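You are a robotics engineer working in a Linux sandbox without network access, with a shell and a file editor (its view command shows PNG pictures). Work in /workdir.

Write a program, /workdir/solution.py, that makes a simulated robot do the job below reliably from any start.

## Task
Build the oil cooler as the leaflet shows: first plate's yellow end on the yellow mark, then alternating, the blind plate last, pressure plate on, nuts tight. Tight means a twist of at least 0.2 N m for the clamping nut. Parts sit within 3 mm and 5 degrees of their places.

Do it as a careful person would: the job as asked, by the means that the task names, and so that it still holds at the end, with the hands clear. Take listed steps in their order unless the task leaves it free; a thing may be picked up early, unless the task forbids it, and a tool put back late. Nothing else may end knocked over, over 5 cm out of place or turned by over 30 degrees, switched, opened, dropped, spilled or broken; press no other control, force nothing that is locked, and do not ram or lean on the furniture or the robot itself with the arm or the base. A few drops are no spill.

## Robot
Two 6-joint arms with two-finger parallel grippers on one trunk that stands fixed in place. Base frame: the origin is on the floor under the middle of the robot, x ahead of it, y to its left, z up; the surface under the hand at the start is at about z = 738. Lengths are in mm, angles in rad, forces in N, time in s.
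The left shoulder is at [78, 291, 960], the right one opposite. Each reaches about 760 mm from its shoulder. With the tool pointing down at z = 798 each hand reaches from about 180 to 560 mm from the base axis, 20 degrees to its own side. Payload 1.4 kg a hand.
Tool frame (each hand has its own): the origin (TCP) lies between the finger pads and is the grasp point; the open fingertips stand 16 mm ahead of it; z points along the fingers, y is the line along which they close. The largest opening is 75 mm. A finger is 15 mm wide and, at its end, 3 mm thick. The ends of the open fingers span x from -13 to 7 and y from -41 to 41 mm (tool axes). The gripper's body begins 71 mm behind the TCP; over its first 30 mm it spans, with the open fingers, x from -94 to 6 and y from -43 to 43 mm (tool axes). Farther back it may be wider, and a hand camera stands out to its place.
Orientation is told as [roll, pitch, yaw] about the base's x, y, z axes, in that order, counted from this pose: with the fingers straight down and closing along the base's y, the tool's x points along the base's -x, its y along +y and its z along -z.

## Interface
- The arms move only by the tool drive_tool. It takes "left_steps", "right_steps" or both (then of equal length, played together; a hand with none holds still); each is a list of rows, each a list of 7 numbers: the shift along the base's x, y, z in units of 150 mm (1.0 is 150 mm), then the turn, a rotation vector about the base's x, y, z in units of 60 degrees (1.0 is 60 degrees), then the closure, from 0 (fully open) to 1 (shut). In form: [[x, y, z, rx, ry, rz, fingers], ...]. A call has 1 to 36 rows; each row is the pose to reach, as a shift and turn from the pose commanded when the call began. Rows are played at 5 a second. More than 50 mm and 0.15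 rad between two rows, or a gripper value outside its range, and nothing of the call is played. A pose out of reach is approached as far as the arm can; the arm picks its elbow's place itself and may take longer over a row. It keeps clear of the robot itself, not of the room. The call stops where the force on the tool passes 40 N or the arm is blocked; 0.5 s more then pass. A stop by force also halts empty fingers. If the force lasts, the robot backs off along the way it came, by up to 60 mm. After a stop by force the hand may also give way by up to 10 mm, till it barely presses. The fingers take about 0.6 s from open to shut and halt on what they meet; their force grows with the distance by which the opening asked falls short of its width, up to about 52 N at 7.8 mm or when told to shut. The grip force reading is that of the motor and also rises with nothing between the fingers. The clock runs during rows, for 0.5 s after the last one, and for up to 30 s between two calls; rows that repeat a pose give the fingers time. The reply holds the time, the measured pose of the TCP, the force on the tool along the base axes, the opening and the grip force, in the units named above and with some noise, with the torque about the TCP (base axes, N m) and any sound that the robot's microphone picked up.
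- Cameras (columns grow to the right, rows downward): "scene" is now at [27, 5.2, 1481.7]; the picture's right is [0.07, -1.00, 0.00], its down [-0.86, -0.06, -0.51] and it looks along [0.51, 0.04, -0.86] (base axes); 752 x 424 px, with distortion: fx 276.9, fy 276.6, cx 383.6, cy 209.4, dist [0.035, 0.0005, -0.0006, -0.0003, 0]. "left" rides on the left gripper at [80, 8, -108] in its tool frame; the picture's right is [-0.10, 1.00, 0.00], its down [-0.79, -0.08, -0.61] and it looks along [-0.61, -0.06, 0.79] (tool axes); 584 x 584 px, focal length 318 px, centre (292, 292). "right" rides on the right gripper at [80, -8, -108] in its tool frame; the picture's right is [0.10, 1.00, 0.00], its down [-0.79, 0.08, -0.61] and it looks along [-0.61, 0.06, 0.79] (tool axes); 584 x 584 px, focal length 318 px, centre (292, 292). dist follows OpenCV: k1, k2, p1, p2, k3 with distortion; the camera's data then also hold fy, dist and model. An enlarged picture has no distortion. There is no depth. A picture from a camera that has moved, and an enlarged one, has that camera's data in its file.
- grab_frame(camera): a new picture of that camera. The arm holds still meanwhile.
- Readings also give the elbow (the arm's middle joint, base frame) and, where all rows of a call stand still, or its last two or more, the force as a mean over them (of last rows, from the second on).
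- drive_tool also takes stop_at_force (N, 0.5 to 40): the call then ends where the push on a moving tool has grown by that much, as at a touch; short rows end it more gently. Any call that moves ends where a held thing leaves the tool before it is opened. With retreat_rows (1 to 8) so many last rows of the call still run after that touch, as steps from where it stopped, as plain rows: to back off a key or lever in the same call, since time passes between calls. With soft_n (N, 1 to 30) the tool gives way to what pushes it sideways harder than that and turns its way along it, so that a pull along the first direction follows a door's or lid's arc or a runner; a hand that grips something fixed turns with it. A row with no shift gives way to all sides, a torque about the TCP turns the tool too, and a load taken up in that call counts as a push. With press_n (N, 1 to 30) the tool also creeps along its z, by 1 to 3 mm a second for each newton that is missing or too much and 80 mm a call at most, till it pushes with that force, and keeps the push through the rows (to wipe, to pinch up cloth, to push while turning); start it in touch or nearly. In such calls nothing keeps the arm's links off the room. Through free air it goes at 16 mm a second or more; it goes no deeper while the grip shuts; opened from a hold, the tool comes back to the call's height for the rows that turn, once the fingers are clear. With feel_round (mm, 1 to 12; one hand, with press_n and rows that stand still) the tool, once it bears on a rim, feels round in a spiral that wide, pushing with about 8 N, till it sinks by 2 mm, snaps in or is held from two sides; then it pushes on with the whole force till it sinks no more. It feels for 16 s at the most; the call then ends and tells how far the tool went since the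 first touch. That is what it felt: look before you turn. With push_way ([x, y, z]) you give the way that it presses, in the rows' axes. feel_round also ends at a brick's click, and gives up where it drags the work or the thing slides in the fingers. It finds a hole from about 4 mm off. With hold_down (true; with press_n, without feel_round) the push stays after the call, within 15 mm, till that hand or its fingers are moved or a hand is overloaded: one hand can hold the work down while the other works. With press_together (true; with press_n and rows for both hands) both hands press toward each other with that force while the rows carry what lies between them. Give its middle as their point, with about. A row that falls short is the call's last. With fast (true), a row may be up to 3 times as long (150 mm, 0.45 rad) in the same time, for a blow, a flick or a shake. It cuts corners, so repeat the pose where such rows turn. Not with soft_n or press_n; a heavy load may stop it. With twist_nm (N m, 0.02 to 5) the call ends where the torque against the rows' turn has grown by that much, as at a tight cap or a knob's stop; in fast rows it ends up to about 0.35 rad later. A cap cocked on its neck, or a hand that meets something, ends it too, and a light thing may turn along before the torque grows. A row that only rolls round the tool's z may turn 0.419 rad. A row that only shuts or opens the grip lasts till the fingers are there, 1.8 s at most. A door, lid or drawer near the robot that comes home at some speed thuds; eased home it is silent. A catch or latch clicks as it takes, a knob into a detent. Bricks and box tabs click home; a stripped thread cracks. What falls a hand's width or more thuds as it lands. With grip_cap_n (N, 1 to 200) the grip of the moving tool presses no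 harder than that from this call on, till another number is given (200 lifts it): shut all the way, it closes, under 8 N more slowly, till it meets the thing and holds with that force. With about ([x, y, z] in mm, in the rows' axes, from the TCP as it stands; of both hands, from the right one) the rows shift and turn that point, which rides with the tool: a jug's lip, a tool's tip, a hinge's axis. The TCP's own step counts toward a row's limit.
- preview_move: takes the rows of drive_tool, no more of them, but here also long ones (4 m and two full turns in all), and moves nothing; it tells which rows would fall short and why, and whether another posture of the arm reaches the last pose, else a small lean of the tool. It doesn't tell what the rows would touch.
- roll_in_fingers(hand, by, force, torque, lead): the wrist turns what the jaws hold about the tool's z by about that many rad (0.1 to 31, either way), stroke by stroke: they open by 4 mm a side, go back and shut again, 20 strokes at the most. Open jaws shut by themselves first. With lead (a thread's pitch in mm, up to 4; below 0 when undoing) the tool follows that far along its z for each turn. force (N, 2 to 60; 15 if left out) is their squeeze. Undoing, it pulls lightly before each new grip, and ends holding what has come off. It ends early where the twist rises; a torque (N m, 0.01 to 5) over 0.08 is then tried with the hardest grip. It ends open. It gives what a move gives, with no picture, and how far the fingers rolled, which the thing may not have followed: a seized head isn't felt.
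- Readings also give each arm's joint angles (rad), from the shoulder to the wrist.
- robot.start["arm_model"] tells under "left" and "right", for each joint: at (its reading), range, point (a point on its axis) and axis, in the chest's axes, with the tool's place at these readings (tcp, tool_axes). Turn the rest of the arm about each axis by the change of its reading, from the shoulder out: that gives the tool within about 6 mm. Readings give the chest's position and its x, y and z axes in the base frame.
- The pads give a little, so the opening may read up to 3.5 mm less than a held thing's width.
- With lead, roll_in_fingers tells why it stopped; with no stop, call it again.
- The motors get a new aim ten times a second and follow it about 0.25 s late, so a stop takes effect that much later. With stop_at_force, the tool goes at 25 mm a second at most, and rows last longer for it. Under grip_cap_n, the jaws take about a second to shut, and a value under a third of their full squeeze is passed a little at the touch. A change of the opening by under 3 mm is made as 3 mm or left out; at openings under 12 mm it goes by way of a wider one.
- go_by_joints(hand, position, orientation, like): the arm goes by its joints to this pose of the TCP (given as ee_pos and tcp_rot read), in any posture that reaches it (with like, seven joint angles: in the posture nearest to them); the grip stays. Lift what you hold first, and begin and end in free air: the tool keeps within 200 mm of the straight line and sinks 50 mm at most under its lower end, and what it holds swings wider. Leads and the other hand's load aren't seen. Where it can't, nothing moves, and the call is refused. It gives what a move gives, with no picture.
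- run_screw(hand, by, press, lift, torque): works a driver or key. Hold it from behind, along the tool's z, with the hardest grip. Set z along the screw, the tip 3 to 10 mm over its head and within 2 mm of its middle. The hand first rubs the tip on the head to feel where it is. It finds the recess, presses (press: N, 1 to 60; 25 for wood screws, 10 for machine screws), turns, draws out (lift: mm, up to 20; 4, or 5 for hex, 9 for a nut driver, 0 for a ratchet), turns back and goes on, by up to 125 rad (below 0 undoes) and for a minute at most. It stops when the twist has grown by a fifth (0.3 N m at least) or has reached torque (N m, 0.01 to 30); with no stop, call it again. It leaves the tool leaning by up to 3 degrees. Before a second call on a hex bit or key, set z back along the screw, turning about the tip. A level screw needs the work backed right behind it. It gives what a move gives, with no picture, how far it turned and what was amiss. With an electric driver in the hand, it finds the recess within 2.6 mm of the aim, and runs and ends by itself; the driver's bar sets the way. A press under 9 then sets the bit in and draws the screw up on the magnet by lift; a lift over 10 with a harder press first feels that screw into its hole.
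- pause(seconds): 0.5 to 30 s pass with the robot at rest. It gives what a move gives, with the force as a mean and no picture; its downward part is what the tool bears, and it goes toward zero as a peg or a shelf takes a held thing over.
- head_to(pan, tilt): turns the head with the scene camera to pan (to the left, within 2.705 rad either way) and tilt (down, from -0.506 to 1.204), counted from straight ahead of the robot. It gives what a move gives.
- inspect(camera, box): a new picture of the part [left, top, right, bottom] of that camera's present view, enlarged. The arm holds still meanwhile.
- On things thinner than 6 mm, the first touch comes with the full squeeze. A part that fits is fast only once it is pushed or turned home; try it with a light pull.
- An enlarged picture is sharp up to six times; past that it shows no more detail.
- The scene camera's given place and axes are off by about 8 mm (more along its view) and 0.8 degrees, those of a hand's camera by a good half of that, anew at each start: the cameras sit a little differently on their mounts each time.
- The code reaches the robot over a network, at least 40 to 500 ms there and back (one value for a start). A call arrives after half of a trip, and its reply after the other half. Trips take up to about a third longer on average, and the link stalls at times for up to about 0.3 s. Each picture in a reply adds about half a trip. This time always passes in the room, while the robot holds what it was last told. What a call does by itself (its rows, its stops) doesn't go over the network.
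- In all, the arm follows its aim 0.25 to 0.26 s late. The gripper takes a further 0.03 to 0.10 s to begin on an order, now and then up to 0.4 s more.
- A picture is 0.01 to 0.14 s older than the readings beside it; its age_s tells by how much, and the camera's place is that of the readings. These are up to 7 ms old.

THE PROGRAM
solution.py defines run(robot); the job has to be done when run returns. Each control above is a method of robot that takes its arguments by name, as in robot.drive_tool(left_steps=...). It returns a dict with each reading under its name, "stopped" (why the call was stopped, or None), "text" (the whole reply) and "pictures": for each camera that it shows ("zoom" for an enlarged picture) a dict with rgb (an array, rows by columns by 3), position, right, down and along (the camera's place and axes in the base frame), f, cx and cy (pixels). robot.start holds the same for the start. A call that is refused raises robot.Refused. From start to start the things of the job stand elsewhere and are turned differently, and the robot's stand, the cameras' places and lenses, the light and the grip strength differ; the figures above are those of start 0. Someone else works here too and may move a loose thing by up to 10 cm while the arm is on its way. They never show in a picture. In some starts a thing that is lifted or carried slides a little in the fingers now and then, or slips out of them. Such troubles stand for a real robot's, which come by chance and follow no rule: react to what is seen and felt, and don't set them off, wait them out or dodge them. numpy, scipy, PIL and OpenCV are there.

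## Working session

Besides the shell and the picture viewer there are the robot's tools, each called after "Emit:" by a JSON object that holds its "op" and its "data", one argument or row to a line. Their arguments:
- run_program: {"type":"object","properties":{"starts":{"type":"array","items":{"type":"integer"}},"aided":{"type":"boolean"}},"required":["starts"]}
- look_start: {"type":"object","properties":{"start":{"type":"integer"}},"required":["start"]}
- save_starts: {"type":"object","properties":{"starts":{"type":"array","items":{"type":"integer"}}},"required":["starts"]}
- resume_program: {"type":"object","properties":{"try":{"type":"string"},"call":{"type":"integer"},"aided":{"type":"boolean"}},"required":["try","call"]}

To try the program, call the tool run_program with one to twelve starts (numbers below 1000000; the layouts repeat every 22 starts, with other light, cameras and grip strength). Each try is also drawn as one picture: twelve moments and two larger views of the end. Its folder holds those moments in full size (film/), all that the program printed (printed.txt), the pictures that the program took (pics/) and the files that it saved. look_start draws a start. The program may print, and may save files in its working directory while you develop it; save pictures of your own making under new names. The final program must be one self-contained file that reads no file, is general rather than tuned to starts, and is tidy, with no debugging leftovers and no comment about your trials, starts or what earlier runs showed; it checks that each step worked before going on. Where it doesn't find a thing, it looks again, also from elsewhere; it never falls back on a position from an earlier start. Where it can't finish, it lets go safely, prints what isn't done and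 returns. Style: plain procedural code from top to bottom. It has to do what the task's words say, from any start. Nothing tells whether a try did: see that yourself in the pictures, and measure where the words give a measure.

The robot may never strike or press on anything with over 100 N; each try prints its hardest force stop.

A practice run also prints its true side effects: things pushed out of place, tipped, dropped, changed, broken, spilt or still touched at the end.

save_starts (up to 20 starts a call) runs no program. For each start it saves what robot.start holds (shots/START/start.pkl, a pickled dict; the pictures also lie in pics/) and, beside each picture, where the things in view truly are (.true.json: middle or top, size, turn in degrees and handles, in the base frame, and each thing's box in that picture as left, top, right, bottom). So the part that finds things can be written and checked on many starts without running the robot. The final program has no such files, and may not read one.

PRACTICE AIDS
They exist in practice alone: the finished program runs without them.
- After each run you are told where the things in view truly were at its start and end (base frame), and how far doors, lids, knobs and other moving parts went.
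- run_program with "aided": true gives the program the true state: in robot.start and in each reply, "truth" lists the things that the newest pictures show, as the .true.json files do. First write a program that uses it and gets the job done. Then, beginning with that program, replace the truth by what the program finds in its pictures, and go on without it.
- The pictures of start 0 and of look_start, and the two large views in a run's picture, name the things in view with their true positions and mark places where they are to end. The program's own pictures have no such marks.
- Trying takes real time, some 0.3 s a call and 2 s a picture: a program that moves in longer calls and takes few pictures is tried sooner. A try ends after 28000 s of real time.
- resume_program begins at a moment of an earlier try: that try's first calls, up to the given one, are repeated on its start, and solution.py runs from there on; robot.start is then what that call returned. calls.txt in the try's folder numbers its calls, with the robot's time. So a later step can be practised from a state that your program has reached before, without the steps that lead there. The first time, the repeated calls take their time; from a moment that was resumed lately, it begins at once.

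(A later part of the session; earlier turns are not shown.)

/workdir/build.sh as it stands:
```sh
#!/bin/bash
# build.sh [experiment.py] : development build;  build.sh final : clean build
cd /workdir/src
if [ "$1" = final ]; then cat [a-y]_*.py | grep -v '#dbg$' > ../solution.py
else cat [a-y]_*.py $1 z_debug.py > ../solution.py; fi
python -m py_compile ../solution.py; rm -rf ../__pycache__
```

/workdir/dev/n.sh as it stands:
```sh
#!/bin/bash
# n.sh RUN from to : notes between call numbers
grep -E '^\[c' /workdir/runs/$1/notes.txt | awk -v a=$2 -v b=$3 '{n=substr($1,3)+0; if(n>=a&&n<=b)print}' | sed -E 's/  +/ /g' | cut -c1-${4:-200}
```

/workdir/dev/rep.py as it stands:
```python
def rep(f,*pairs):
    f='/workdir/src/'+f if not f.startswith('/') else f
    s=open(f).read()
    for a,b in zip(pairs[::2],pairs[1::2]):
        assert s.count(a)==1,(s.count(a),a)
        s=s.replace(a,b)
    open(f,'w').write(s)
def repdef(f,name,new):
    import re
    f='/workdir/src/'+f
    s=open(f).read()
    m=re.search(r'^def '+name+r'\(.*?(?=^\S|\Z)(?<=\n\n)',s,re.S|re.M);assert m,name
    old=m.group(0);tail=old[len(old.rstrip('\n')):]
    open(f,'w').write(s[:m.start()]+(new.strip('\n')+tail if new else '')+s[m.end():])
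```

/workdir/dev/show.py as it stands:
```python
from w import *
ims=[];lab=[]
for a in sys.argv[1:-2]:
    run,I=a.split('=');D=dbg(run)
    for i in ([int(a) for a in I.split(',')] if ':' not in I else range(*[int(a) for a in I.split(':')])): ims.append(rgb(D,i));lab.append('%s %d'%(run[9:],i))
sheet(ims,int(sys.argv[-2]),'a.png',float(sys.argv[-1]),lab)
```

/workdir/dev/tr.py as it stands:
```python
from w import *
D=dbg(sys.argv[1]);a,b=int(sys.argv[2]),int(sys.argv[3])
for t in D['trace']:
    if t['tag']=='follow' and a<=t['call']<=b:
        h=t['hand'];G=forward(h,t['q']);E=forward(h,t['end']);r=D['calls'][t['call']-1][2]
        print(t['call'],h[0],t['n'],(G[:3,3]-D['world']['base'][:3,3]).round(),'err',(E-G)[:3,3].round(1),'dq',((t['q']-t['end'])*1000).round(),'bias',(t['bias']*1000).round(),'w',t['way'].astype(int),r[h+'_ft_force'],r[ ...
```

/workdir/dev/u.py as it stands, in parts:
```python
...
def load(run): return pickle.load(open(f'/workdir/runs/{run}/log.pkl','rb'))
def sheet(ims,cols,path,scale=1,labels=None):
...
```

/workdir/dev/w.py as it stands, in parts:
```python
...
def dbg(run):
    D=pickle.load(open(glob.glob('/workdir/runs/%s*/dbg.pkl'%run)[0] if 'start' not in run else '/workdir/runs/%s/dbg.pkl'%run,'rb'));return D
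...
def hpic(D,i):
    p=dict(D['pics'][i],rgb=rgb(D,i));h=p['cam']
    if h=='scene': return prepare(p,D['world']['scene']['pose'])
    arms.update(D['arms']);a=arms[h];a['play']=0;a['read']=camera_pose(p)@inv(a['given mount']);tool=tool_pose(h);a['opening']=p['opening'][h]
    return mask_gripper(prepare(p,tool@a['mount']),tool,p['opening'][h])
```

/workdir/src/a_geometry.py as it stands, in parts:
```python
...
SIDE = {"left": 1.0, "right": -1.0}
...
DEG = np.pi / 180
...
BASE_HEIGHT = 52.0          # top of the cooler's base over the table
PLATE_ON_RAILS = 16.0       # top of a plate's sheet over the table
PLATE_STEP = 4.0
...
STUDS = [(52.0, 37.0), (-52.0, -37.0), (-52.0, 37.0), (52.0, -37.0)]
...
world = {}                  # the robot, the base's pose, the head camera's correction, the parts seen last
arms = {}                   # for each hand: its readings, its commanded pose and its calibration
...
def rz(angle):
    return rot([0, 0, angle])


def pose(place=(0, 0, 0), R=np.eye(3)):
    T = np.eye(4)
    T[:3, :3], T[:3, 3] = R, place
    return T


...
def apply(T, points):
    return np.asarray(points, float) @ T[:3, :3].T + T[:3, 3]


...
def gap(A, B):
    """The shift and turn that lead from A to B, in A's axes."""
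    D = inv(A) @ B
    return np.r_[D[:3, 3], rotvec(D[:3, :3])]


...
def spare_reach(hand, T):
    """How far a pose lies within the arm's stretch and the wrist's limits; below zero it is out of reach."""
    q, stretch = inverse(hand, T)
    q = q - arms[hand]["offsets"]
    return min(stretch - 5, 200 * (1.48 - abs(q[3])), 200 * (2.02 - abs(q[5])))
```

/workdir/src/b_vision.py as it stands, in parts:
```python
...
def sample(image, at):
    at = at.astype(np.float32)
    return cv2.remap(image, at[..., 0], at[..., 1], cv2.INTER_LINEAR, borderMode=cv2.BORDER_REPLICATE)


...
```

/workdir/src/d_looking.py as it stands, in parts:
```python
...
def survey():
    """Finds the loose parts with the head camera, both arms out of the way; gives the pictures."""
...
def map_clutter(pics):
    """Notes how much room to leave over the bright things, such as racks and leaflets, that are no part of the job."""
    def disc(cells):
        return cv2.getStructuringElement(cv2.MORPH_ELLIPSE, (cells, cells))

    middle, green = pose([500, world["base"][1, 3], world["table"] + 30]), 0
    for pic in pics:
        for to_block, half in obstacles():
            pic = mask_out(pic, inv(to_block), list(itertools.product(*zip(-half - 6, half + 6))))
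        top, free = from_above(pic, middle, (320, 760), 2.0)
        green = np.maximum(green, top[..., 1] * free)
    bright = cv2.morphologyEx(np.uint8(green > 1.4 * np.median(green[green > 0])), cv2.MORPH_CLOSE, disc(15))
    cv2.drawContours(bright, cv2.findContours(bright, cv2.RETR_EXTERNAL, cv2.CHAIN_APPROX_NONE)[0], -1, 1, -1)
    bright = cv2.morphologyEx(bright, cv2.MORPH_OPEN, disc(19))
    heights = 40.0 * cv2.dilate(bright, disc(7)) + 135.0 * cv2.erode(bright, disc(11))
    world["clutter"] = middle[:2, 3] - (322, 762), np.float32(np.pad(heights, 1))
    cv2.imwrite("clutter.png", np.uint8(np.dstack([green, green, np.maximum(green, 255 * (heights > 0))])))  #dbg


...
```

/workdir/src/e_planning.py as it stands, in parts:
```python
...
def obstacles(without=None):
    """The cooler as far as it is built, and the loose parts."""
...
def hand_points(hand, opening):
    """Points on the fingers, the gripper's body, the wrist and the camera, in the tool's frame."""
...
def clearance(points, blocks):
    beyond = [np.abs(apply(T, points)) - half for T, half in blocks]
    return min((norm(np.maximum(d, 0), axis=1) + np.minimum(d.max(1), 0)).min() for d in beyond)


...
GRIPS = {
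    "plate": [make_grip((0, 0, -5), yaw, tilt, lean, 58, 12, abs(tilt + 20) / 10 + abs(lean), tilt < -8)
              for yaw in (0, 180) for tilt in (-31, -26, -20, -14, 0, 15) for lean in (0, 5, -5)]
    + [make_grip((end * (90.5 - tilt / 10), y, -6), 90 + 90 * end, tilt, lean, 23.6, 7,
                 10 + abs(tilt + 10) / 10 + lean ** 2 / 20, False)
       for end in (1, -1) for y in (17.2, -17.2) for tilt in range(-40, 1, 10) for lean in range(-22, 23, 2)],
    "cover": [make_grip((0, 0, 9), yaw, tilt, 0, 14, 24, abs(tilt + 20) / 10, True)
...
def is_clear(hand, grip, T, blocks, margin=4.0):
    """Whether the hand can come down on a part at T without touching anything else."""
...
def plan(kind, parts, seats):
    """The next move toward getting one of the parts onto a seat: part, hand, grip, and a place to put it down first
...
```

```bash
cd /workdir/dev && sed -i 's/90 + 90 \* end/90 - 90 * end/' ../src/e_planning.py && python - <<'E'
from w import *
for g in GRIPS['plate']:
    if g['width']<30: assert g['hold'][0,0]*g['hold'][0,3]<0
print('tool x points to the plate middle for all ear grips')
E
python t21.py | sed -E 's/ t-?[0-9]+//g; s/ s[0-9]+\|//g'; python tr.py 024_start2 366 382 | cut -c1-170; python show.py 024_start2=72,107,108,121 4 0.7
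```

```text
tool x points to the plate middle for all ear grips
0 [488.  65.] L L L R r-7 L R l5 r-2 R l5 l>(10,e8,0) L l>(14,e6,2) L L L R R L [28, 16, 27, 21] 2
1 [532.  21.] L r-4 L r-4 R r-7 R r-7 L l5 R l5 r-6 r>(14,e8,0) R r-7 l>(3,e16,0) L r-4 r>(4,e14,3) R r-7 L L R R L [25, 13, 20, 14] 2
2 [522.  99.] L L L r>(128,m0,180) L L l5 r>(21,m5,180) L l>(9,e10,0) L r>(8,e18,180) L l>(14,e8,7) L L L R R L [27, 13, 20, 20] 4
4 [519.  19.] L r-1 L r-4 R r-3 L r-1 R r-3 R l5 r-6 r>(13,e8,0) R r-3 l>(14,e12,0) L r-4 r>(4,e18,1) R r-3 R L R R L [27, 15, 21, 16] 2
5 [535.  24.] L r-3 L r-3 L r-3 R r-8 R l5 r-5 R r-8 l>(8,e10,0) L r-3 r>(6,e14,0) R r-8 l>(8,e18,2) L r-3 L L R R L [25, 11, 18, 14] 2
7 [554.   1.] L r-8 L r-8 L r-8 R r-8 R r-8 r>(14,m5,0) R r-8 l>(10,e8,0) L r-8 r>(8,e20,0) R r-8 FAIL L r-1 L R R L [19, 11, 19, 12] 3
11 [498. -13.] R R L R L L r-7 r>(19,e8,0) R l>(12,e8,0) L r-7 r>(8,e10,9) R R L R R L [28, 17, 28, 16] 3
13 [488.  74.] L L L R r-8 L R r-4 l>(11,e8,0) L r>(19,e6,180) L l>(13,e10,0) L L L R R L [28, 16, 27, 23] 3
14 [514.  93.] L L L L l5 r-8 L l5 r>(25,m0,180) L r>(19,e6,0) L l>(16,e8,0) L l>(6,e12,10) L L L R R L [27, 15, 24, 18] 3
15 [497.  60.] L L L R r-3 L R r-7 R l5 l>(14,e6,0) L l>(1,e0,9) L L L R R L [28, 16, 25, 19] 2
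16 [ 499. -178.] R R R R R R l5 l>(33,m0,0) R l>(17,e6,0) R r>(11,e12,4) R R R R R L [28, 28, 28, 21] 3
19 [536. 112.] L r-1 L r-1 L r-1 L r-2 L r-7 r>(60,m0,0) L r-7 r>(18,m5,0) L r-1 l>(4,e14,0) L r-1 l>(8,e14,3) L r-5 L r-1 L R R L [28, 14, 23, 16] 3
367 r 22 [  29. -163.    8.] err [ 1.2 -0.1  1.2] dq [ 1.  0.  4. -1. -1. -2.] bias [ 0. -3.  2. -3. -0.  0.] w [ 0  1  1 -1  1  1] [2.3, 2.3, 0.4] [0.0, 0.03, -0.03]
369 r 2 [  36. -160.  -15.] err [-1.3 -0.3 -0.6] dq [ 0.  1. -4. -0.  2.  4.] bias [ 0. -3.  3. -3. -1.  0.] w [ 1  1 -1 -1  0  0] [-5.2, -1.9, 0.2] [-0.01, 0.02, 0.0]
371 r 1 [  39. -156.  -25.] err [ 1.3 -0.1  5.7] dq [ 2. 14. -9.  6.  4.  5.] bias [ 0. -3.  2. -3. -1.  0.] w [ 1  1 -1 -1  0  0] [-5.7, -2.6, 2.1] [-0.05, -0.02, 0.01]
372 r 1 [  39. -156.  -25.] err [ 1.3 -0.2  5.7] dq [ 2. 12. -2. -0.  3.  5.] bias [ 1. -1.  1. -2. -1.  0.] w [ 1  1 -1  1  1  1] [-3.9, -1.5, 2.1] [-0.02, 0.02, 0.01]
373 r 1 [  39. -156.  -25.] err [2.  0.1 5.5] dq [ 2.  8.  5. -4.  3.  5.] bias [ 1.  1.  0. -3. -0.  1.] w [ 1  1 -1  0  1  1] [-3.7, -2.0, 1.9] [0.01, 0.03, 0.01]
374 r 1 [  39. -156.  -25.] err [2.5 0.5 5.5] dq [ 2.  9. -0.  5.  4.  5.] bias [ 1.  2.  1. -3.  0.  2.] w [ 1  1  1 -1  1  1] [2.0, 1.2, 4.6] [-0.08, 0.07, -0.01]
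375 r 1 [  39. -156.  -25.] err [2.5 0.2 5.4] dq [ 2. 10. -2.  4.  3. -5.] bias [ 2.  3.  1. -2.  1.  2.] w [1 1 0 1 1 1] [1.5, 0.1, 3.5] [-0.04, 0.06, 0.04]
376 r 1 [  39. -156.  -25.] err [2.6 0.2 5.5] dq [ 2. 10. -0.  3.  1. -2.] bias [ 2.  5.  1. -1.  1.  2.] w [ 1  1 -1  1  1 -1] [2.6, 0.8, 2.3] [-0.03, 0.01, -0.02]
377 r 1 [  39. -156.  -25.] err [2.4 0.3 5.3] dq [ 1. 10. -2.  4.  1. -3.] bias [ 2.  6.  1. -1.  2.  1.] w [1 1 0 1 0 0] [1.9, -0.1, 3.5] [-0.07, 0.1, -0.03]
378 r 1 [  39. -156.  -25.] err [2.3 0.6 5.1] dq [ 1.  6.  7. -3.  3. -1.] bias [ 3.  8.  1. -0.  2.  1.] w [ 1  1 -1  1  0  0] [-5.0, -2.7, 3.2] [0.01, 0.01, -0.02]
379 r 3 [  42. -154.  -36.] err [ 5.1  2.  15.2] dq [ 1. 23.  8. -6.  3.  0.] bias [ 3.  9.  2. -1.  2.  1.] w [ 1  1 -1 -1  1  0] [-6.9, -3.8, 6.5] [-0.08, 0.01, -0.03]
380 r 1 [  42. -154.  -36.] err [ 5.8  2.7 15.4] dq [  1.  19.  17. -10.   5.   0.] bias [ 3.  9.  2. -1.  2.  1.] w [ 0  1  1 -1  1  0] [-0.9, -0.7, 6.4] [-0.1, 0.08, -0
381 r 1 [  42. -154.  -36.] err [ 5.8  2.7 15.3] dq [  1.  19.  17. -10.   5.   0.] bias [ 3.  9.  2. -1.  2.  1.] w [ 0  1  1 -1  1  0] [-0.1, -0.7, 5.6] [-0.12, 0.06, -
382 r 1 [  38. -157.  -21.] err [4.4 2.9 1.2] dq [-1. -1. -1. 26.  4. -2.] bias [ 3.  9.  2. -1.  2.  1.] w [ 0 -1  1  1  1  0] [-0.3, 0.5, 0.7] [-0.03, -0.04, 0.01]
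```

View /workdir/dev/a.png

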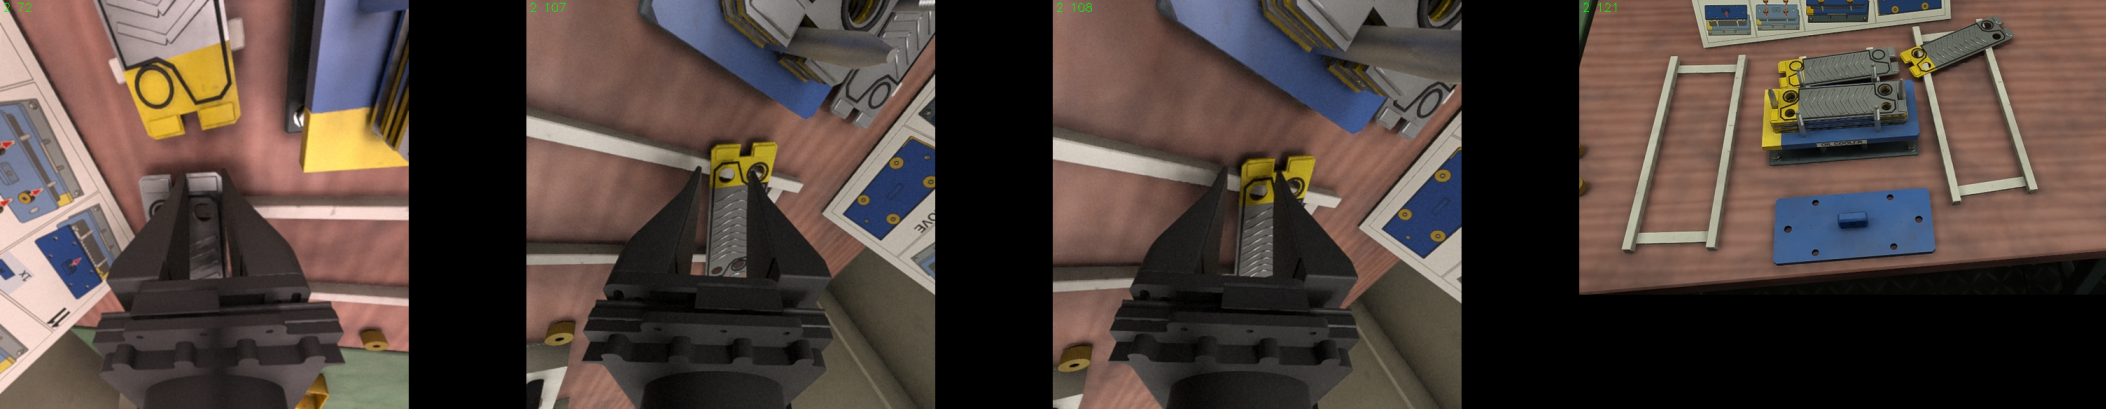

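```bash
cd /workdir/dev && cat > t26.py <<'E'
from w import *
for run,st in (('024_start7',9),('021_start1',9),('021_start2',9)):
    w,a,_=pickle.load(open('/workdir/runs/%s/state_%d.pkl'%(run,st),'rb'));world.update(w);arms.update(a)
    part=[p for p in world['parts']['plate'] if p['blind']][0];T=part['pose'];print(run,gap(world['base'],T)*[1,1,1,57,57,57])
    rows=[]
    for h in SIDE:
        for g in GRIPS['plate']:
            s=spare_reach(h,T@g['hold'])
            if s>-3:
                P=apply(T@g['hold'],hand_points(h,g['opening']))
                c=min(clearance(P+k*T[:3,:3]@g['up'],obstacles(part)) for k in (0,25))
                rows.append((round(np.arccos(g['up'][2])/DEG),h[0],*g['hold'][:2,3].round().tolist(),round(np.arcsin(-g['hold'][2,0])/DEG),round(s),round(c),int(is_clear(h,g,T,obstacles(part)))))
    print([r for r in sorted(rows) if r[-2]>0][:14]);print([r for r in sorted(rows)][:4])
E
python t26.py
```

```text
024_start7 [  28.78 -123.34  -36.66   -0.04   -0.02   -9.6 ]
[(20, 'l', 90.0, 20.0, 9, 1, 9, 1), (20, 'l', 92.0, 20.0, 0, 5, 10, 1), (22, 'l', 89.0, 20.0, 18, -1, 1, 0), (22, 'l', 90.0, 20.0, 9, 9, 7, 1), (22, 'l', 92.0, 20.0, 0, 13, 6, 1)]
[(20, 'l', 90.0, 20.0, 9, 1, 9, 1), (20, 'l', 92.0, 20.0, 0, 5, 10, 1), (22, 'l', 89.0, 20.0, 18, -1, 1, 0), (22, 'l', 90.0, 20.0, 9, 9, 7, 1)]
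021_start1 [ -41.09 -118.78  -36.94   -0.09    0.02   -1.47]
[(14, 'r', -92.0, 19.0, 0, 5, 13, 1), (16, 'r', -92.0, 19.0, 0, 13, 9, 1), (16, 'r', -90.0, 19.0, 10, -2, 5, 1), (18, 'r', -92.0, 20.0, 0, 21, 6, 1), (18, 'r', -90.0, 20.0, 10, 6, 4, 1), (20, 'r', -92.0, 20.0, 0, 21, 2, 0), (20, 'r', -90.0, 20.0, 9, 8, 4, 1), (22, 'r', -92.0, -14.0, 0, 4, 19, 1), (22, 'r', -90.0, 20.0, 9, 8, 3, 0)]
[(14, 'r', -92.0, 19.0, 0, 5, 13, 1), (16, 'r', -92.0, 19.0, 0, 13, 9, 1), (16, 'r', -90.0, 19.0, 10, -2, 5, 1), (18, 'r', -92.0, 20.0, 0, 21, 6, 1)]
021_start2 [   3.47 -115.78  -37.12   -0.05   -0.04    5.33]
[(4, 'l', 92.0, 18.0, 0, 5, 4, 0), (6, 'l', 90.0, 18.0, 10, 0, 2, 0), (6, 'l', 92.0, 18.0, 0, 14, 1, 0), (10, 'l', 92.0, -16.0, 0, -2, 24, 1), (12, 'l', 92.0, -15.0, 0, 6, 21, 1), (14, 'l', 90.0, -15.0, 10, 1, 14, 1), (14, 'l', 92.0, -15.0, 0, 14, 18, 1), (16, 'l', 90.0, -15.0, 10, 9, 11, 1), (16, 'l', 92.0, -15.0, 0, 22, 14, 1), (18, 'l', 89.0, -15.0, 19, -1, 4, 0), (18, 'l', 90.0, -15.0, 10, 17, 10, 1), (18, 'l', 92.0, -15.0, 0, 30, 11, 1), (20, 'l', 89.0, -15.0, 19, 6, 1, 0), (20, 'l', 90.0, -14.0, 9, 22, 8, 1)]
[(4, 'l', 92.0, 18.0, 0, 5, 4, 0), (6, 'l', 90.0, 18.0, 10, 0, 2, 0), (6, 'l', 92.0, 18.0, 0, 14, 1, 0), (8, 'l', 90.0, 19.0, 10, 8, 0, 0)]
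```

```bash
cd /workdir/dev && cat > ed.py <<'E'
from rep import *
rep('e_planning.py','(end * (90.5 - tilt / 10), y, -6)','(end * 91.7, y, -6)','for tilt in range(-40, 1, 10) for lean in range(-22','for tilt in range(-20, 31, 10) for lean in range(-22')
rep('d_looking.py','''    world["clutter"] = middle''','''    for part, x in itertools.product(world["parts"]["plate"], (55, -55)):
        ends = (apply(inv(middle) @ part["pose"], [(x, -44, 0), (x, 44, 0)])[:, :2] + (320, 760)) / 2
        heights = np.maximum(heights, cv2.polylines(0 * heights, [np.int32(ends.round())], False, RAIL_HEIGHT, 8))
    world["clutter"] = middle''','''"""Notes how much room to leave over the bright things, such as racks and leaflets, that are no part of the job."""''',
'''"""Notes how much room to leave over the plates' rails and over other bright things, such as racks and leaflets."""''')
rep('a_geometry.py','PLATE_ON_RAILS =','RAIL_HEIGHT = 14.0\nPLATE_ON_RAILS =')
E
python ed.py; python t26.py | cut -c1-250; python t21.py | sed -E 's/ t-?[0-9]+//g; s/ s[0-9]+\|//g'; grep -n "sample(heights" ../src/*.py
```

```text
024_start7 [  28.78 -123.34  -36.66   -0.04   -0.02   -9.6 ]
[(16, 'r', -99.0, -16.0, -29, 0, 4, 0), (18, 'r', -99.0, -15.0, -28, 6, 3, 0), (18, 'r', -97.0, -15.0, -19, 0, 2, 0), (20, 'l', 91.0, 20.0, 9, 1, 9, 1), (20, 'l', 93.0, 20.0, 0, 5, 9, 1), (20, 'l', 95.0, 20.0, -9, 5, 13, 1), (20, 'l', 97.0, 20.0, -19
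[(6, 'r', -99.0, 18.0, -30, 2, -7, 0), (8, 'r', -99.0, 18.0, -30, 8, -8, 0), (8, 'r', -97.0, 18.0, -20, -2, -8, 0), (10, 'r', -99.0, 18.0, -29, 12, -10, 0)]
021_start1 [ -41.09 -118.78  -36.94   -0.09    0.02   -1.47]
[(8, 'r', -99.0, 18.0, -30, 3, 30, 1), (8, 'r', -97.0, 18.0, -20, -1, 29, 1), (10, 'r', -99.0, 18.0, -29, 9, 30, 1), (10, 'r', -97.0, 19.0, -20, 7, 29, 1), (10, 'r', -95.0, 19.0, -10, 0, 26, 1), (12, 'r', -99.0, 19.0, -29, 16, 30, 1), (12, 'r', -97.0
[(8, 'r', -99.0, 18.0, -30, 3, 30, 1), (8, 'r', -97.0, 18.0, -20, -1, 29, 1), (10, 'r', -99.0, 18.0, -29, 9, 30, 1), (10, 'r', -97.0, 19.0, -20, 7, 29, 1)]
021_start2 [   3.47 -115.78  -37.12   -0.05   -0.04    5.33]
[(0, 'l', 95.0, 17.0, -10, 0, 6, 1), (0, 'l', 97.0, 17.0, -20, 9, 5, 1), (0, 'l', 99.0, 17.0, -30, 14, 5, 1), (2, 'l', 93.0, 18.0, 0, -3, 5, 1), (2, 'l', 95.0, 18.0, -10, 9, 4, 0), (2, 'l', 97.0, 17.0, -20, 1, 7, 1), (2, 'l', 97.0, 18.0, -20, 17, 3, 
[(0, 'l', 95.0, 17.0, -10, 0, 6, 1), (0, 'l', 97.0, 17.0, -20, 9, 5, 1), (0, 'l', 99.0, 17.0, -30, 14, 5, 1), (2, 'l', 93.0, 18.0, 0, -3, 5, 1)]
0 [488.  65.] L L L R r-7 L R l5 r-2 R l5 l>(10,e8,0) L l>(14,e6,2) L L L R R L [28, 16, 27, 21] 2
1 [532.  21.] L r-4 L r-4 R r-7 R r-7 L l5 R l5 r-6 r>(14,e8,0) R r-7 l>(3,e16,0) L r-4 r>(7,e10,3) R r-7 L L R R L [25, 13, 20, 14] 2
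2 [522.  99.] L L L r>(128,m0,180) L L l5 r>(21,m5,180) L l>(9,e10,0) L r>(8,e18,180) L l>(16,e6,7) L L L R R L [27, 13, 20, 20] 4
4 [519.  19.] L r-1 L r-4 R r-3 L r-1 R r-3 R l5 r-6 r>(13,e8,0) R r-3 l>(14,e12,0) L r-4 r>(15,e4,1) R r-3 R L R R L [27, 15, 21, 16] 2
5 [535.  24.] L r-3 L r-3 L r-3 R r-8 R l5 r-5 R r-8 l>(8,e10,0) L r-3 r>(6,e14,0) R r-8 l>(4,e16,2) L r-3 L L R R L [25, 11, 18, 14] 2
7 [554.   1.] L r-8 L r-8 L r-8 R r-8 R r-8 r>(14,m5,0) R r-8 l>(10,e8,0) L r-8 r>(8,e20,0) R r-8 l>(7,e20,9) L r-8 L r-1 L R R L [19, 11, 19, 12] 3
11 [498. -13.] R R L R L L r-7 r>(19,e8,0) R l>(12,e8,0) L r-7 r>(16,e6,9) R R L R R L [28, 17, 28, 16] 2
13 [488.  74.] L L L R r-8 L R r-4 l>(11,e8,0) L r>(19,e6,180) L l>(12,e8,0) L L L R R L [28, 16, 27, 23] 2
14 [514.  93.] L L L L l5 r-8 L l5 r>(25,m0,180) L r>(19,e6,0) L l>(9,e6,0) L l>(13,e12,10) L L L R R L [27, 15, 24, 18] 4
15 [497.  60.] L L L R r-3 L R r-7 R l5 l>(14,e6,0) L l>(13,e0,9) L L L R R L [28, 16, 25, 19] 2
16 [ 499. -178.] R R R R R R l5 l>(33,m0,0) R l>(18,e6,0) R r>(11,e12,4) R R R R R L [28, 28, 28, 21] 3
19 [536. 112.] L r-1 L r-1 L r-1 L r-2 L r-7 r>(60,m0,0) L r-7 r>(18,m5,0) L r-1 l>(4,e14,0) L r-1 l>(8,e14,3) L r-5 L r-1 L R R L [28, 14, 23, 16] 3
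../src/e_planning.py:80:    floor = world["table"] + sample(heights, (points[None, :, :2] - corner)[..., ::-1] / 2)[0]
```

```bash
cd /workdir/dev && python - <<'E'
from w import *
w,a,_=pickle.load(open('/workdir/runs/021_start1/state_1.pkl','rb'));world.update(w);arms.update(a)
D=dbg('021_start1');map_clutter([hpic(D,i) for i in (17,18,19)])
c,H=world['clutter'];print(H.shape,c)
P=np.array([[459,-458],[457,-516],[824,16],[500,260+55],[500,260],[403,3]],float)
print(sample(H,(P[None]-c)[...,::-1]/2),sample(H,(P[None]-c)/2))
g=cv2.imread('clutter.png');cv2.imwrite('a.png',cv2.resize(np.vstack([np.rot90(g),np.rot90(np.dstack([np.uint8(np.clip(H*4,0,255))]*3))]),None,fx=1.5,fy=1.5))
E
```

```text
(763, 323) [ 178.   -745.53]
[[175.   0.   0.   0.   0.   0.]] [[175. 175.   0.  14.   0.   0.]]Traceback (most recent call last):
  File "<stdin>", line 7, in <module>
    return _nx.concatenate(arrs, 0, dtype=dtype, casting=casting)
           ~~~~~~~~~~~~~~~^^^^^^^^^^^^^^^^^^^^^^^^^^^^^^^^^^^^^^^
ValueError: all the input array dimensions except for the concatenation axis must match exactly, but along dimension 1, the array at index 0 has size 761 and the array at index 1 has size 763
```

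View /workdir/dev/a.png

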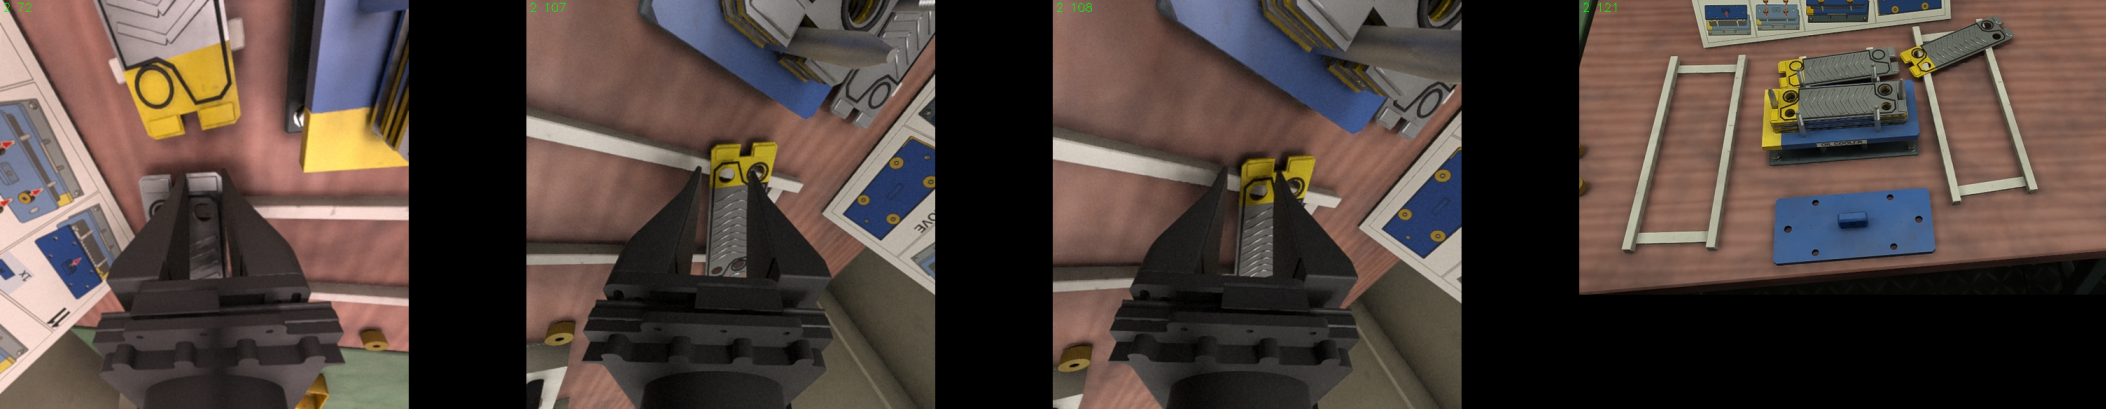

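```bash
cd /workdir/dev && sed -i 's/(points\[None, :, :2\] - corner)\[..., ::-1\] \/ 2/(points[None, :, :2] - corner) \/ 2/' ../src/e_planning.py && cat > t27.py <<'E'
from w import *
def simulate():
    steps=[('plate',k==8,[pose([0,0,4*k+2],rz(k*np.pi))]) for k in range(9)]+[('cover',False,[pose([0,0,44],rz(a)) for a in (0,np.pi)])]+[('nut',False,[pose([*u,60],rz(a*DEG)) for a in range(0,360,15)]) for u in STUDS]
    out=[];t0=time.time()
    for kind,blind,seats in steps:
        for i in range(3):
            try: part,hand,grip,rest=plan(kind,[p for p in world['parts'][kind] if p['blind']==blind],seats)
            except Trouble as e: out.append('FAIL');break
            if rest is not None: out.append('%s>(%d,%s%d,t%d,%d)'%(hand[0],spare_reach(hand,part['pose']@grip['hold']),'em'[int(grip['width']>40)],round(np.arccos(grip['up'][2])/DEG),round(np.arcsin(grip['hold'][2,0])/DEG),norm(gap(part['pose'],rest)[3:])/DEG));part['pose']=rest;continue
            out.append(hand[0].upper())
            world['parts'][kind]=[p for p in world['parts'][kind] if p is not part]
            if kind!='nut':world['top']=kind,seats[0]
            break
    return ' '.join(out)
if __name__=='__main__':
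  ims=[]
  for run in sys.argv[1:]:
    D=dbg(run);world.update(D['world'],top=None);arms.update(D['arms'])
    I=[i for i,p in enumerate(D['pics']) if p['cam']=='scene' and i>6][:3];P=iter([hpic(D,i) for i in I])
    import w
    w.park=lambda h:None;w.scene_picture=lambda *a:next(P)
    map_clutter(survey())
    c,H=world['clutter'];g=cv2.imread('clutter.png');g[...,2]=g[...,1];g[...,0]=np.clip(g[...,0]+H[1:-1,1:-1]**.5*15,0,255);ims.append(np.ascontiguousarray(np.rot90(g)[:,::-1]))
    print(run,simulate())
  sheet(ims,2,'a.png',1)
E
python t27.py 021_start1 021_start2 024_start7
```

```text
021_start1 L L R R L R r>(15,e8,t-10,0) R l>(3,e16,t-19,0) L r>(7,e12,t10,2) R R L R R L
021_start2 L L L r>(40,m0,t-20,179) L L r>(18,m5,t-20,179) L l>(17,e10,t-20,0) L r>(4,e18,t-10,179) L l>(13,e0,t30,8) L L L L R r>(52,e0,t-8,5) L
024_start7 R L L R L r>(21,m5,t-20,0) R l>(18,e10,t-10,0) L r>(6,e18,t-19,0) R l>(5,e20,t0,9) L L L R R L
```

View /workdir/dev/a.png

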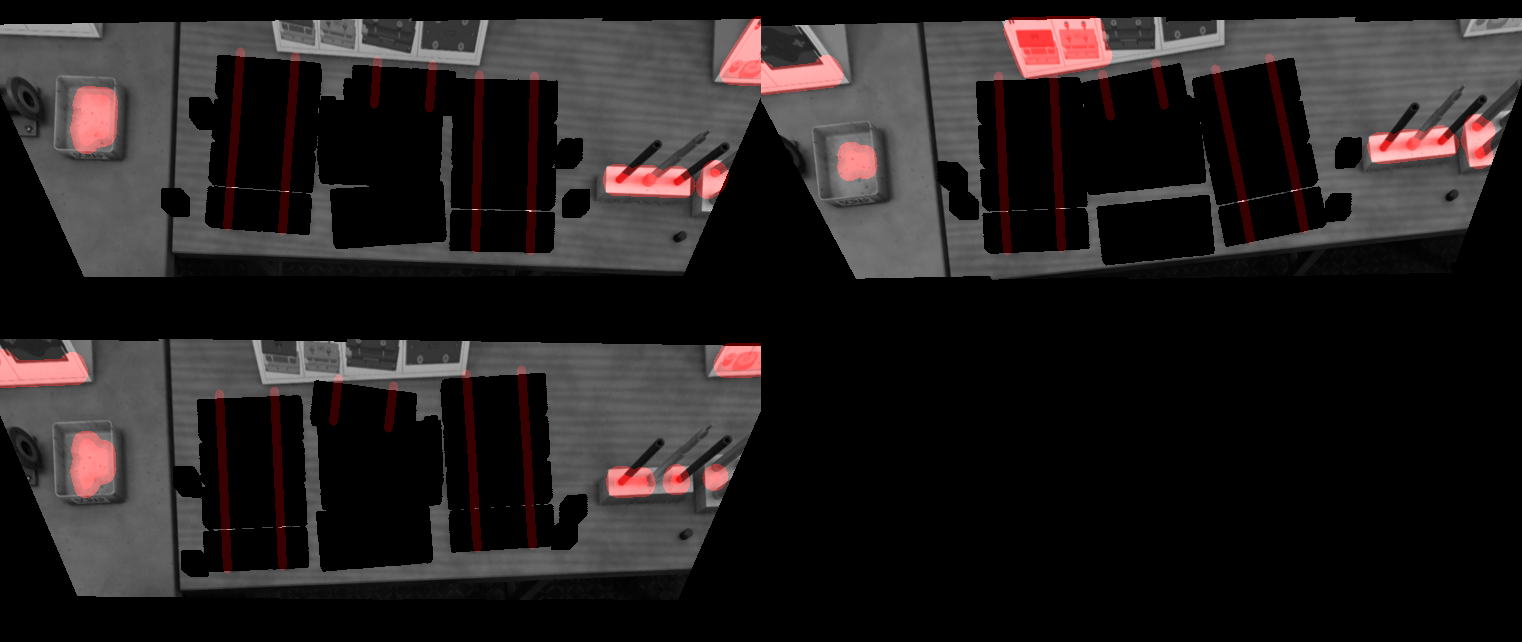

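```bash
cd /workdir && ./build.sh && cat > dev/ear.sh <<'E'
#!/bin/bash
for d in /workdir/runs/$1*; do r=$(basename $d); echo == $r; /workdir/dev/n.sh $r 0 9999 210 | awk '/PLAN/{p=($0~/(left|right) \[ ?-?(10|[89])[0-9]\./)} p' | grep -E 'PLAN|down|shut|held|TROUBLE' | sed -E 's/\(\(\(.*//; s/PLAN plate \[[^]]*\] \[[^]]*\]/PLAN/' | head -${2:-24} | cut -c1-90; done
E
chmod +x dev/ear.sh
```

```text
(no output)
```

Emit:
{"op": "run_program", "data": {
  "starts": [7,2],
  "aided": true
}}

```text
start 7: the program ran to its end; ended at 1671 s after 876 calls; force stops 0; side effects: none; picture: runs/025_start7/film.png
truly, at the start (base frame, mm): channel plate middle [370.0, 253.0, 747.0], turned -87.0 degrees; channel plate middle [458.0, 258.0, 747.0], turned -87.0 degrees; channel plate middle [546.0, 263.0, 747.0], turned -87.0 degrees; channel plate middle [634.0, 268.0, 747.0], turned -87.0 degrees; channel plate middle [420.0, -246.0, 747.0], turned -86.0 degrees; channel plate middle [507.0, -239.0, 747.0], turned -86.0 degrees; channel plate middle [595.0, -233.0, 747.0], turned -86.0 degrees; channel plate middle [683.0, -226.0, 747.0], turned -86.0 degrees; blind plate middle [658.0, 39.0, 747.0], turned -96.0 degrees; pressure plate middle [405.0, 13.0, 748.0], turned -85.0 degrees; clamping nut middle [343.0, 383.0, 739.0], turned -111.0 degrees; clamping nut middle [511.0, 400.0, 739.0], turned -83.0 degrees; clamping nut middle [410.0, -378.0, 739.0], turned -118.0 degrees; clamping nut middle [465.0, -396.0, 739.0], turned -114.0 degrees; plate rest middle [502.0, 261.0, 738.0], turned -87.0 degrees; plate rest middle [551.0, -236.0, 738.0], turned -86.0 degrees
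truly, at the end (base frame, mm): 
Looking again: the plate is not seen in the fingers.
Looking again: the left arm was stopped: stopped in row 12 (left hand): the held thing left the tool; the commanded pose is now the measured one.
Looking again: the left arm was stopped: stopped in row 13 (left hand): the held thing left the tool; the commanded pose is now the measured one.
Looking again: the left arm was stopped: stopped in row 17 (left hand): the held thing left the tool; the commanded pose is now the measured one.
Looking again: the left arm was stopped: stopped in row 17 (left hand): the held thing left the tool; the commanded pose is now the measured one.
Looking again: the left arm was stopped: stopped in row 14 (left hand): the held thing left the tool; the commanded pose is now the measured one.
Looking again: the left arm was stopped: stopped in row 12 (left hand): the held thing left the tool; the commanded pose is now the measured one.
Looking again: the right arm was stopped: stopped in row 4 (right hand): the held thing left the tool; the commanded pose is now the measured one.
Looking again: the right arm was stopped: stopped in row 7 (right hand): the held thing left the tool; the commanded pose is now the measured one.
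Looking again: the nut is not where it was.
Looking again: the nut is not where it was.
Looking again: the nut is not where it was.
Looking again: the nut is not where it was.
Looking again: the nut is not where it was.
Looking again: the nut is not where it was.
Looking again: the nut is not where it was.
Looking again: the nut is not where it was.
Stopped: the step failed ten times. Not done: nut 2, nut 3, nut 4, tightening the nuts.

start 2: the program ran to its end; ended at 1138 s after 681 calls; force stops 0; side effects: none; picture: runs/025_start2/film.png
truly, at the start (base frame, mm): channel plate middle [374.0, 324.0, 760.0], turned -88.0 degrees; channel plate middle [462.0, 327.0, 760.0], turned -88.0 degrees; channel plate middle [550.0, 330.0, 760.0], turned -88.0 degrees; channel plate middle [638.0, 332.0, 760.0], turned -88.0 degrees; channel plate middle [393.0, -157.0, 760.0], turned -80.0 degrees; channel plate middle [480.0, -141.0, 760.0], turned -80.0 degrees; channel plate middle [566.0, -125.0, 760.0], turned -80.0 degrees; channel plate middle [653.0, -109.0, 760.0], turned -80.0 degrees; blind plate middle [647.0, 119.0, 760.0], turned -80.0 degrees; pressure plate middle [376.0, 81.0, 761.0], turned -85.0 degrees; clamping nut middle [433.0, 477.0, 752.0], turned 38.0 degrees; clamping nut middle [494.0, 499.0, 752.0], turned -89.0 degrees; clamping nut middle [414.0, -295.0, 752.0], turned -110.0 degrees; clamping nut middle [525.0, -319.0, 752.0], turned -86.0 degrees; distance tube middle [518.0, -377.0, 826.0], turned -85.0 degrees; drive shaft middle [523.0, -435.0, 831.0], turned -85.0 degrees
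truly, at the end (base frame, mm): channel plate middle [531.0, 105.0, 802.0], turned 95.0 degrees; channel plate middle [533.0, 105.0, 798.0], turned -85.0 degrees; pressure plate middle [532.0, 105.0, 849.0], turned -85.0 degrees; clamping nut middle [491.0, 153.0, 848.0], turned 8.0 degrees; clamping nut middle [574.0, 56.0, 855.0], turned -143.0 degrees; clamping nut middle [414.0, -295.0, 752.0], turned -110.0 degrees; clamping nut middle [525.0, -319.0, 752.0], turned -86.0 degrees; retaining cap middle [435.0, -532.0, 752.0], turned -85.0 degrees; bronze bush middle [440.0, -662.0, 759.0], turned -85.0 degrees; filter candle middle [508.0, -577.0, 816.0], turned -85.0 degrees; distance tube middle [529.0, -493.0, 826.0], turned -85.0 degrees; filter candle middle [513.0, -633.0, 816.0], turned -85.0 degrees; drive shaft middle [523.0, -435.0, 831.0], turned -85.0 degrees; distance tube middle [518.0, -377.0, 826.0], turned -85.0 degrees; filter candle middle [564.0, -572.0, 816.0], turned -85.0 degrees; shaft holder middle [523.0, -435.0, 772.0], turned -85.0 degrees
Looking again: the right arm was stopped: stopped in row 6 (right hand): the held thing left the tool; the commanded pose is now the measured one.
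Looking again: the fingers did not get down beside the plate.
Looking again: the left arm was stopped: stopped in row 5 (left hand): the held thing left the tool; the commanded pose is now the measured one.
Looking again: the nut is not seen on its stud.
Looking again: the nut is not seen on its stud.
Looking again: the nut is not seen on its stud.
Looking again: the nut is not seen on its stud.
Looking again: the nut is not seen on its stud.
Looking again: the nut is not seen on its stud.
Looking again: the nut is not seen on its stud.
Looking again: the nut is not seen on its stud.
Looking again: the nut is not seen on its stud.
Looking again: the nut is not seen on its stud.
Stopped: the step failed ten times. Not done: nut 2, nut 3, nut 4, tightening the nuts.
```

```bash
cd /workdir && dev/ear.sh 025
```

```text
== 025_start2
[c203 p69 288s] PLAN left [ 88.43 18.8 3.06 -169.37 19.68 -176.38] [541.33 336.18 764.76 -
[c210 p71 295s] down [2.09 1.1 0.22] 12.24
[c211 p71 296s] shut 22.30 23.24
[c213 p72 298s] held plate [-0.76 -1.54 0.55 -0. 0.25 -0.38] 0.86 22.30
[c215 p73 301s] held plate [ 0.05 0.6 0.37 -0.51 0.39 -0.5 ] 0.88 22.30
[c240 p80 338s] PLAN right [-90.55 19.6 1.39 161.74 9.51 -3.12] [ 393.72 -152.93 766.6 -0.
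[c250 p82 347s] down [1.76 2.94 0.37] 3.18
[c251 p82 348s] shut 22.10 22.44
[c253 p83 350s] held plate [ 0.18 -0.68 1.45 -0.01 -0.74 0.16] 0.96 22.10
[c254 p83 352s] TROUBLE the right arm was stopped: stopped in row 6 (right hand): the held
[c261 p87 364s] PLAN right [ 88.43 19.48 1.02 -160.93 18.98 -173.58] [ 393.72 -152.93 766.
[c270 p89 372s] down [2.77 4.02 0.7 ] 10.41
[c276 p89 376s] down [0.59 3.5 0.2 ] 10.41
[c282 p89 379s] down [1.31 3.51 0.35] 10.41
[c289 p89 384s] down [1.44 3.41 0.17] 10.41
[c290 p89 384s] TROUBLE the fingers did not get down beside the plate 
[c298 p93 398s] PLAN right [ 88.43 19.27 1.22 -163.03 19.19 -174.27] [ 393.72 -152.93 766.
[c306 p95 405s] down [2.5 3.46 0.44] 3.23
[c312 p95 408s] down [1.22 3.07 0.24] 3.23
[c318 p95 411s] down [1.27 2.86 0.33] 3.23
[c319 p95 413s] shut 22.10 22.69
[c321 p96 415s] held plate [-0.05 0.25 -0.51 -0.36 -0.2 0.01] 0.86 22.10
[c323 p97 424s] held plate [-0.55 0.31 -0. 0.53 -0.33 -0.03] 0.87 22.10
[c358 p104 465s] PLAN left [ 98.72 17.2 4.15 180. -30. 180. ] [453.33 331.71 765.09 -0.07 
== 025_start7
[c211 p65 295s] PLAN left [ 90.55 18.87 3.44 -169.85 9.85 -178.25] [547.32 257.12 750.02 -
[c219 p67 303s] down [0.64 1.44 0.07] 18.08
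[c220 p67 305s] shut 22.40 23.24
[c222 p68 307s] held plate [-0.9 -0.42 -0.11 -0.02 -0.32 0.26] 0.90 22.40
[c224 p69 311s] held plate [ 0.04 -0.06 -0.12 0.08 -0.05 0.03] 0.92 22.40
[c250 p76 348s] PLAN right [-88.43 19.48 1.02 160.93 18.98 -6.42] [ 501.3 -244.22 751.43 -
[c260 p78 358s] down [1.58 3.14 0.32] 6.12
[c268 p78 364s] down [2.38 2.39 0.6 ] 6.12
[c269 p78 365s] shut 22.00 22.44
[c271 p79 368s] held plate [ 6.65 2.89 2. 1.74 -6.48 1.06] 0.19 23.60
[c271 p79 368s] TROUBLE the plate is not seen in the fingers 
[c279 p83 383s] PLAN right [ 88.43 19.48 1.02 -160.93 18.98 -173.58] [ 501.3 -244.22 751.4
[c294 p85 394s] down [3.37 3. 0.64] 6.19
[c302 p85 398s] down [0.29 1.82 0.07] 6.19
[c303 p85 399s] shut 22.00 22.44
[c305 p86 402s] held plate [-0.36 -1.36 -1.22 0.11 -0.32 0.88] 0.88 22.00
[c307 p87 407s] held plate [ 0.08 0.21 -0.6 -0.15 -0.33 -0.16] 0.90 22.00
[c336 p94 449s] PLAN left [ 92.7 20. 1.7 -160. 0. -180. ] [547.32 257.12 750.02 -0.1 0.04 
[c343 p96 457s] down [0.75 1.17 0.14] 5.17
[c344 p96 458s] shut 21.80 22.18
[c346 p97 460s] held plate [ 0.24 -0.29 -0.15 0.03 -0.17 0.74] 0.90 21.80
[c348 p98 466s] held plate [-0. 0.04 -0.32 0.19 -0.17 -0.04] 0.91 21.80
```

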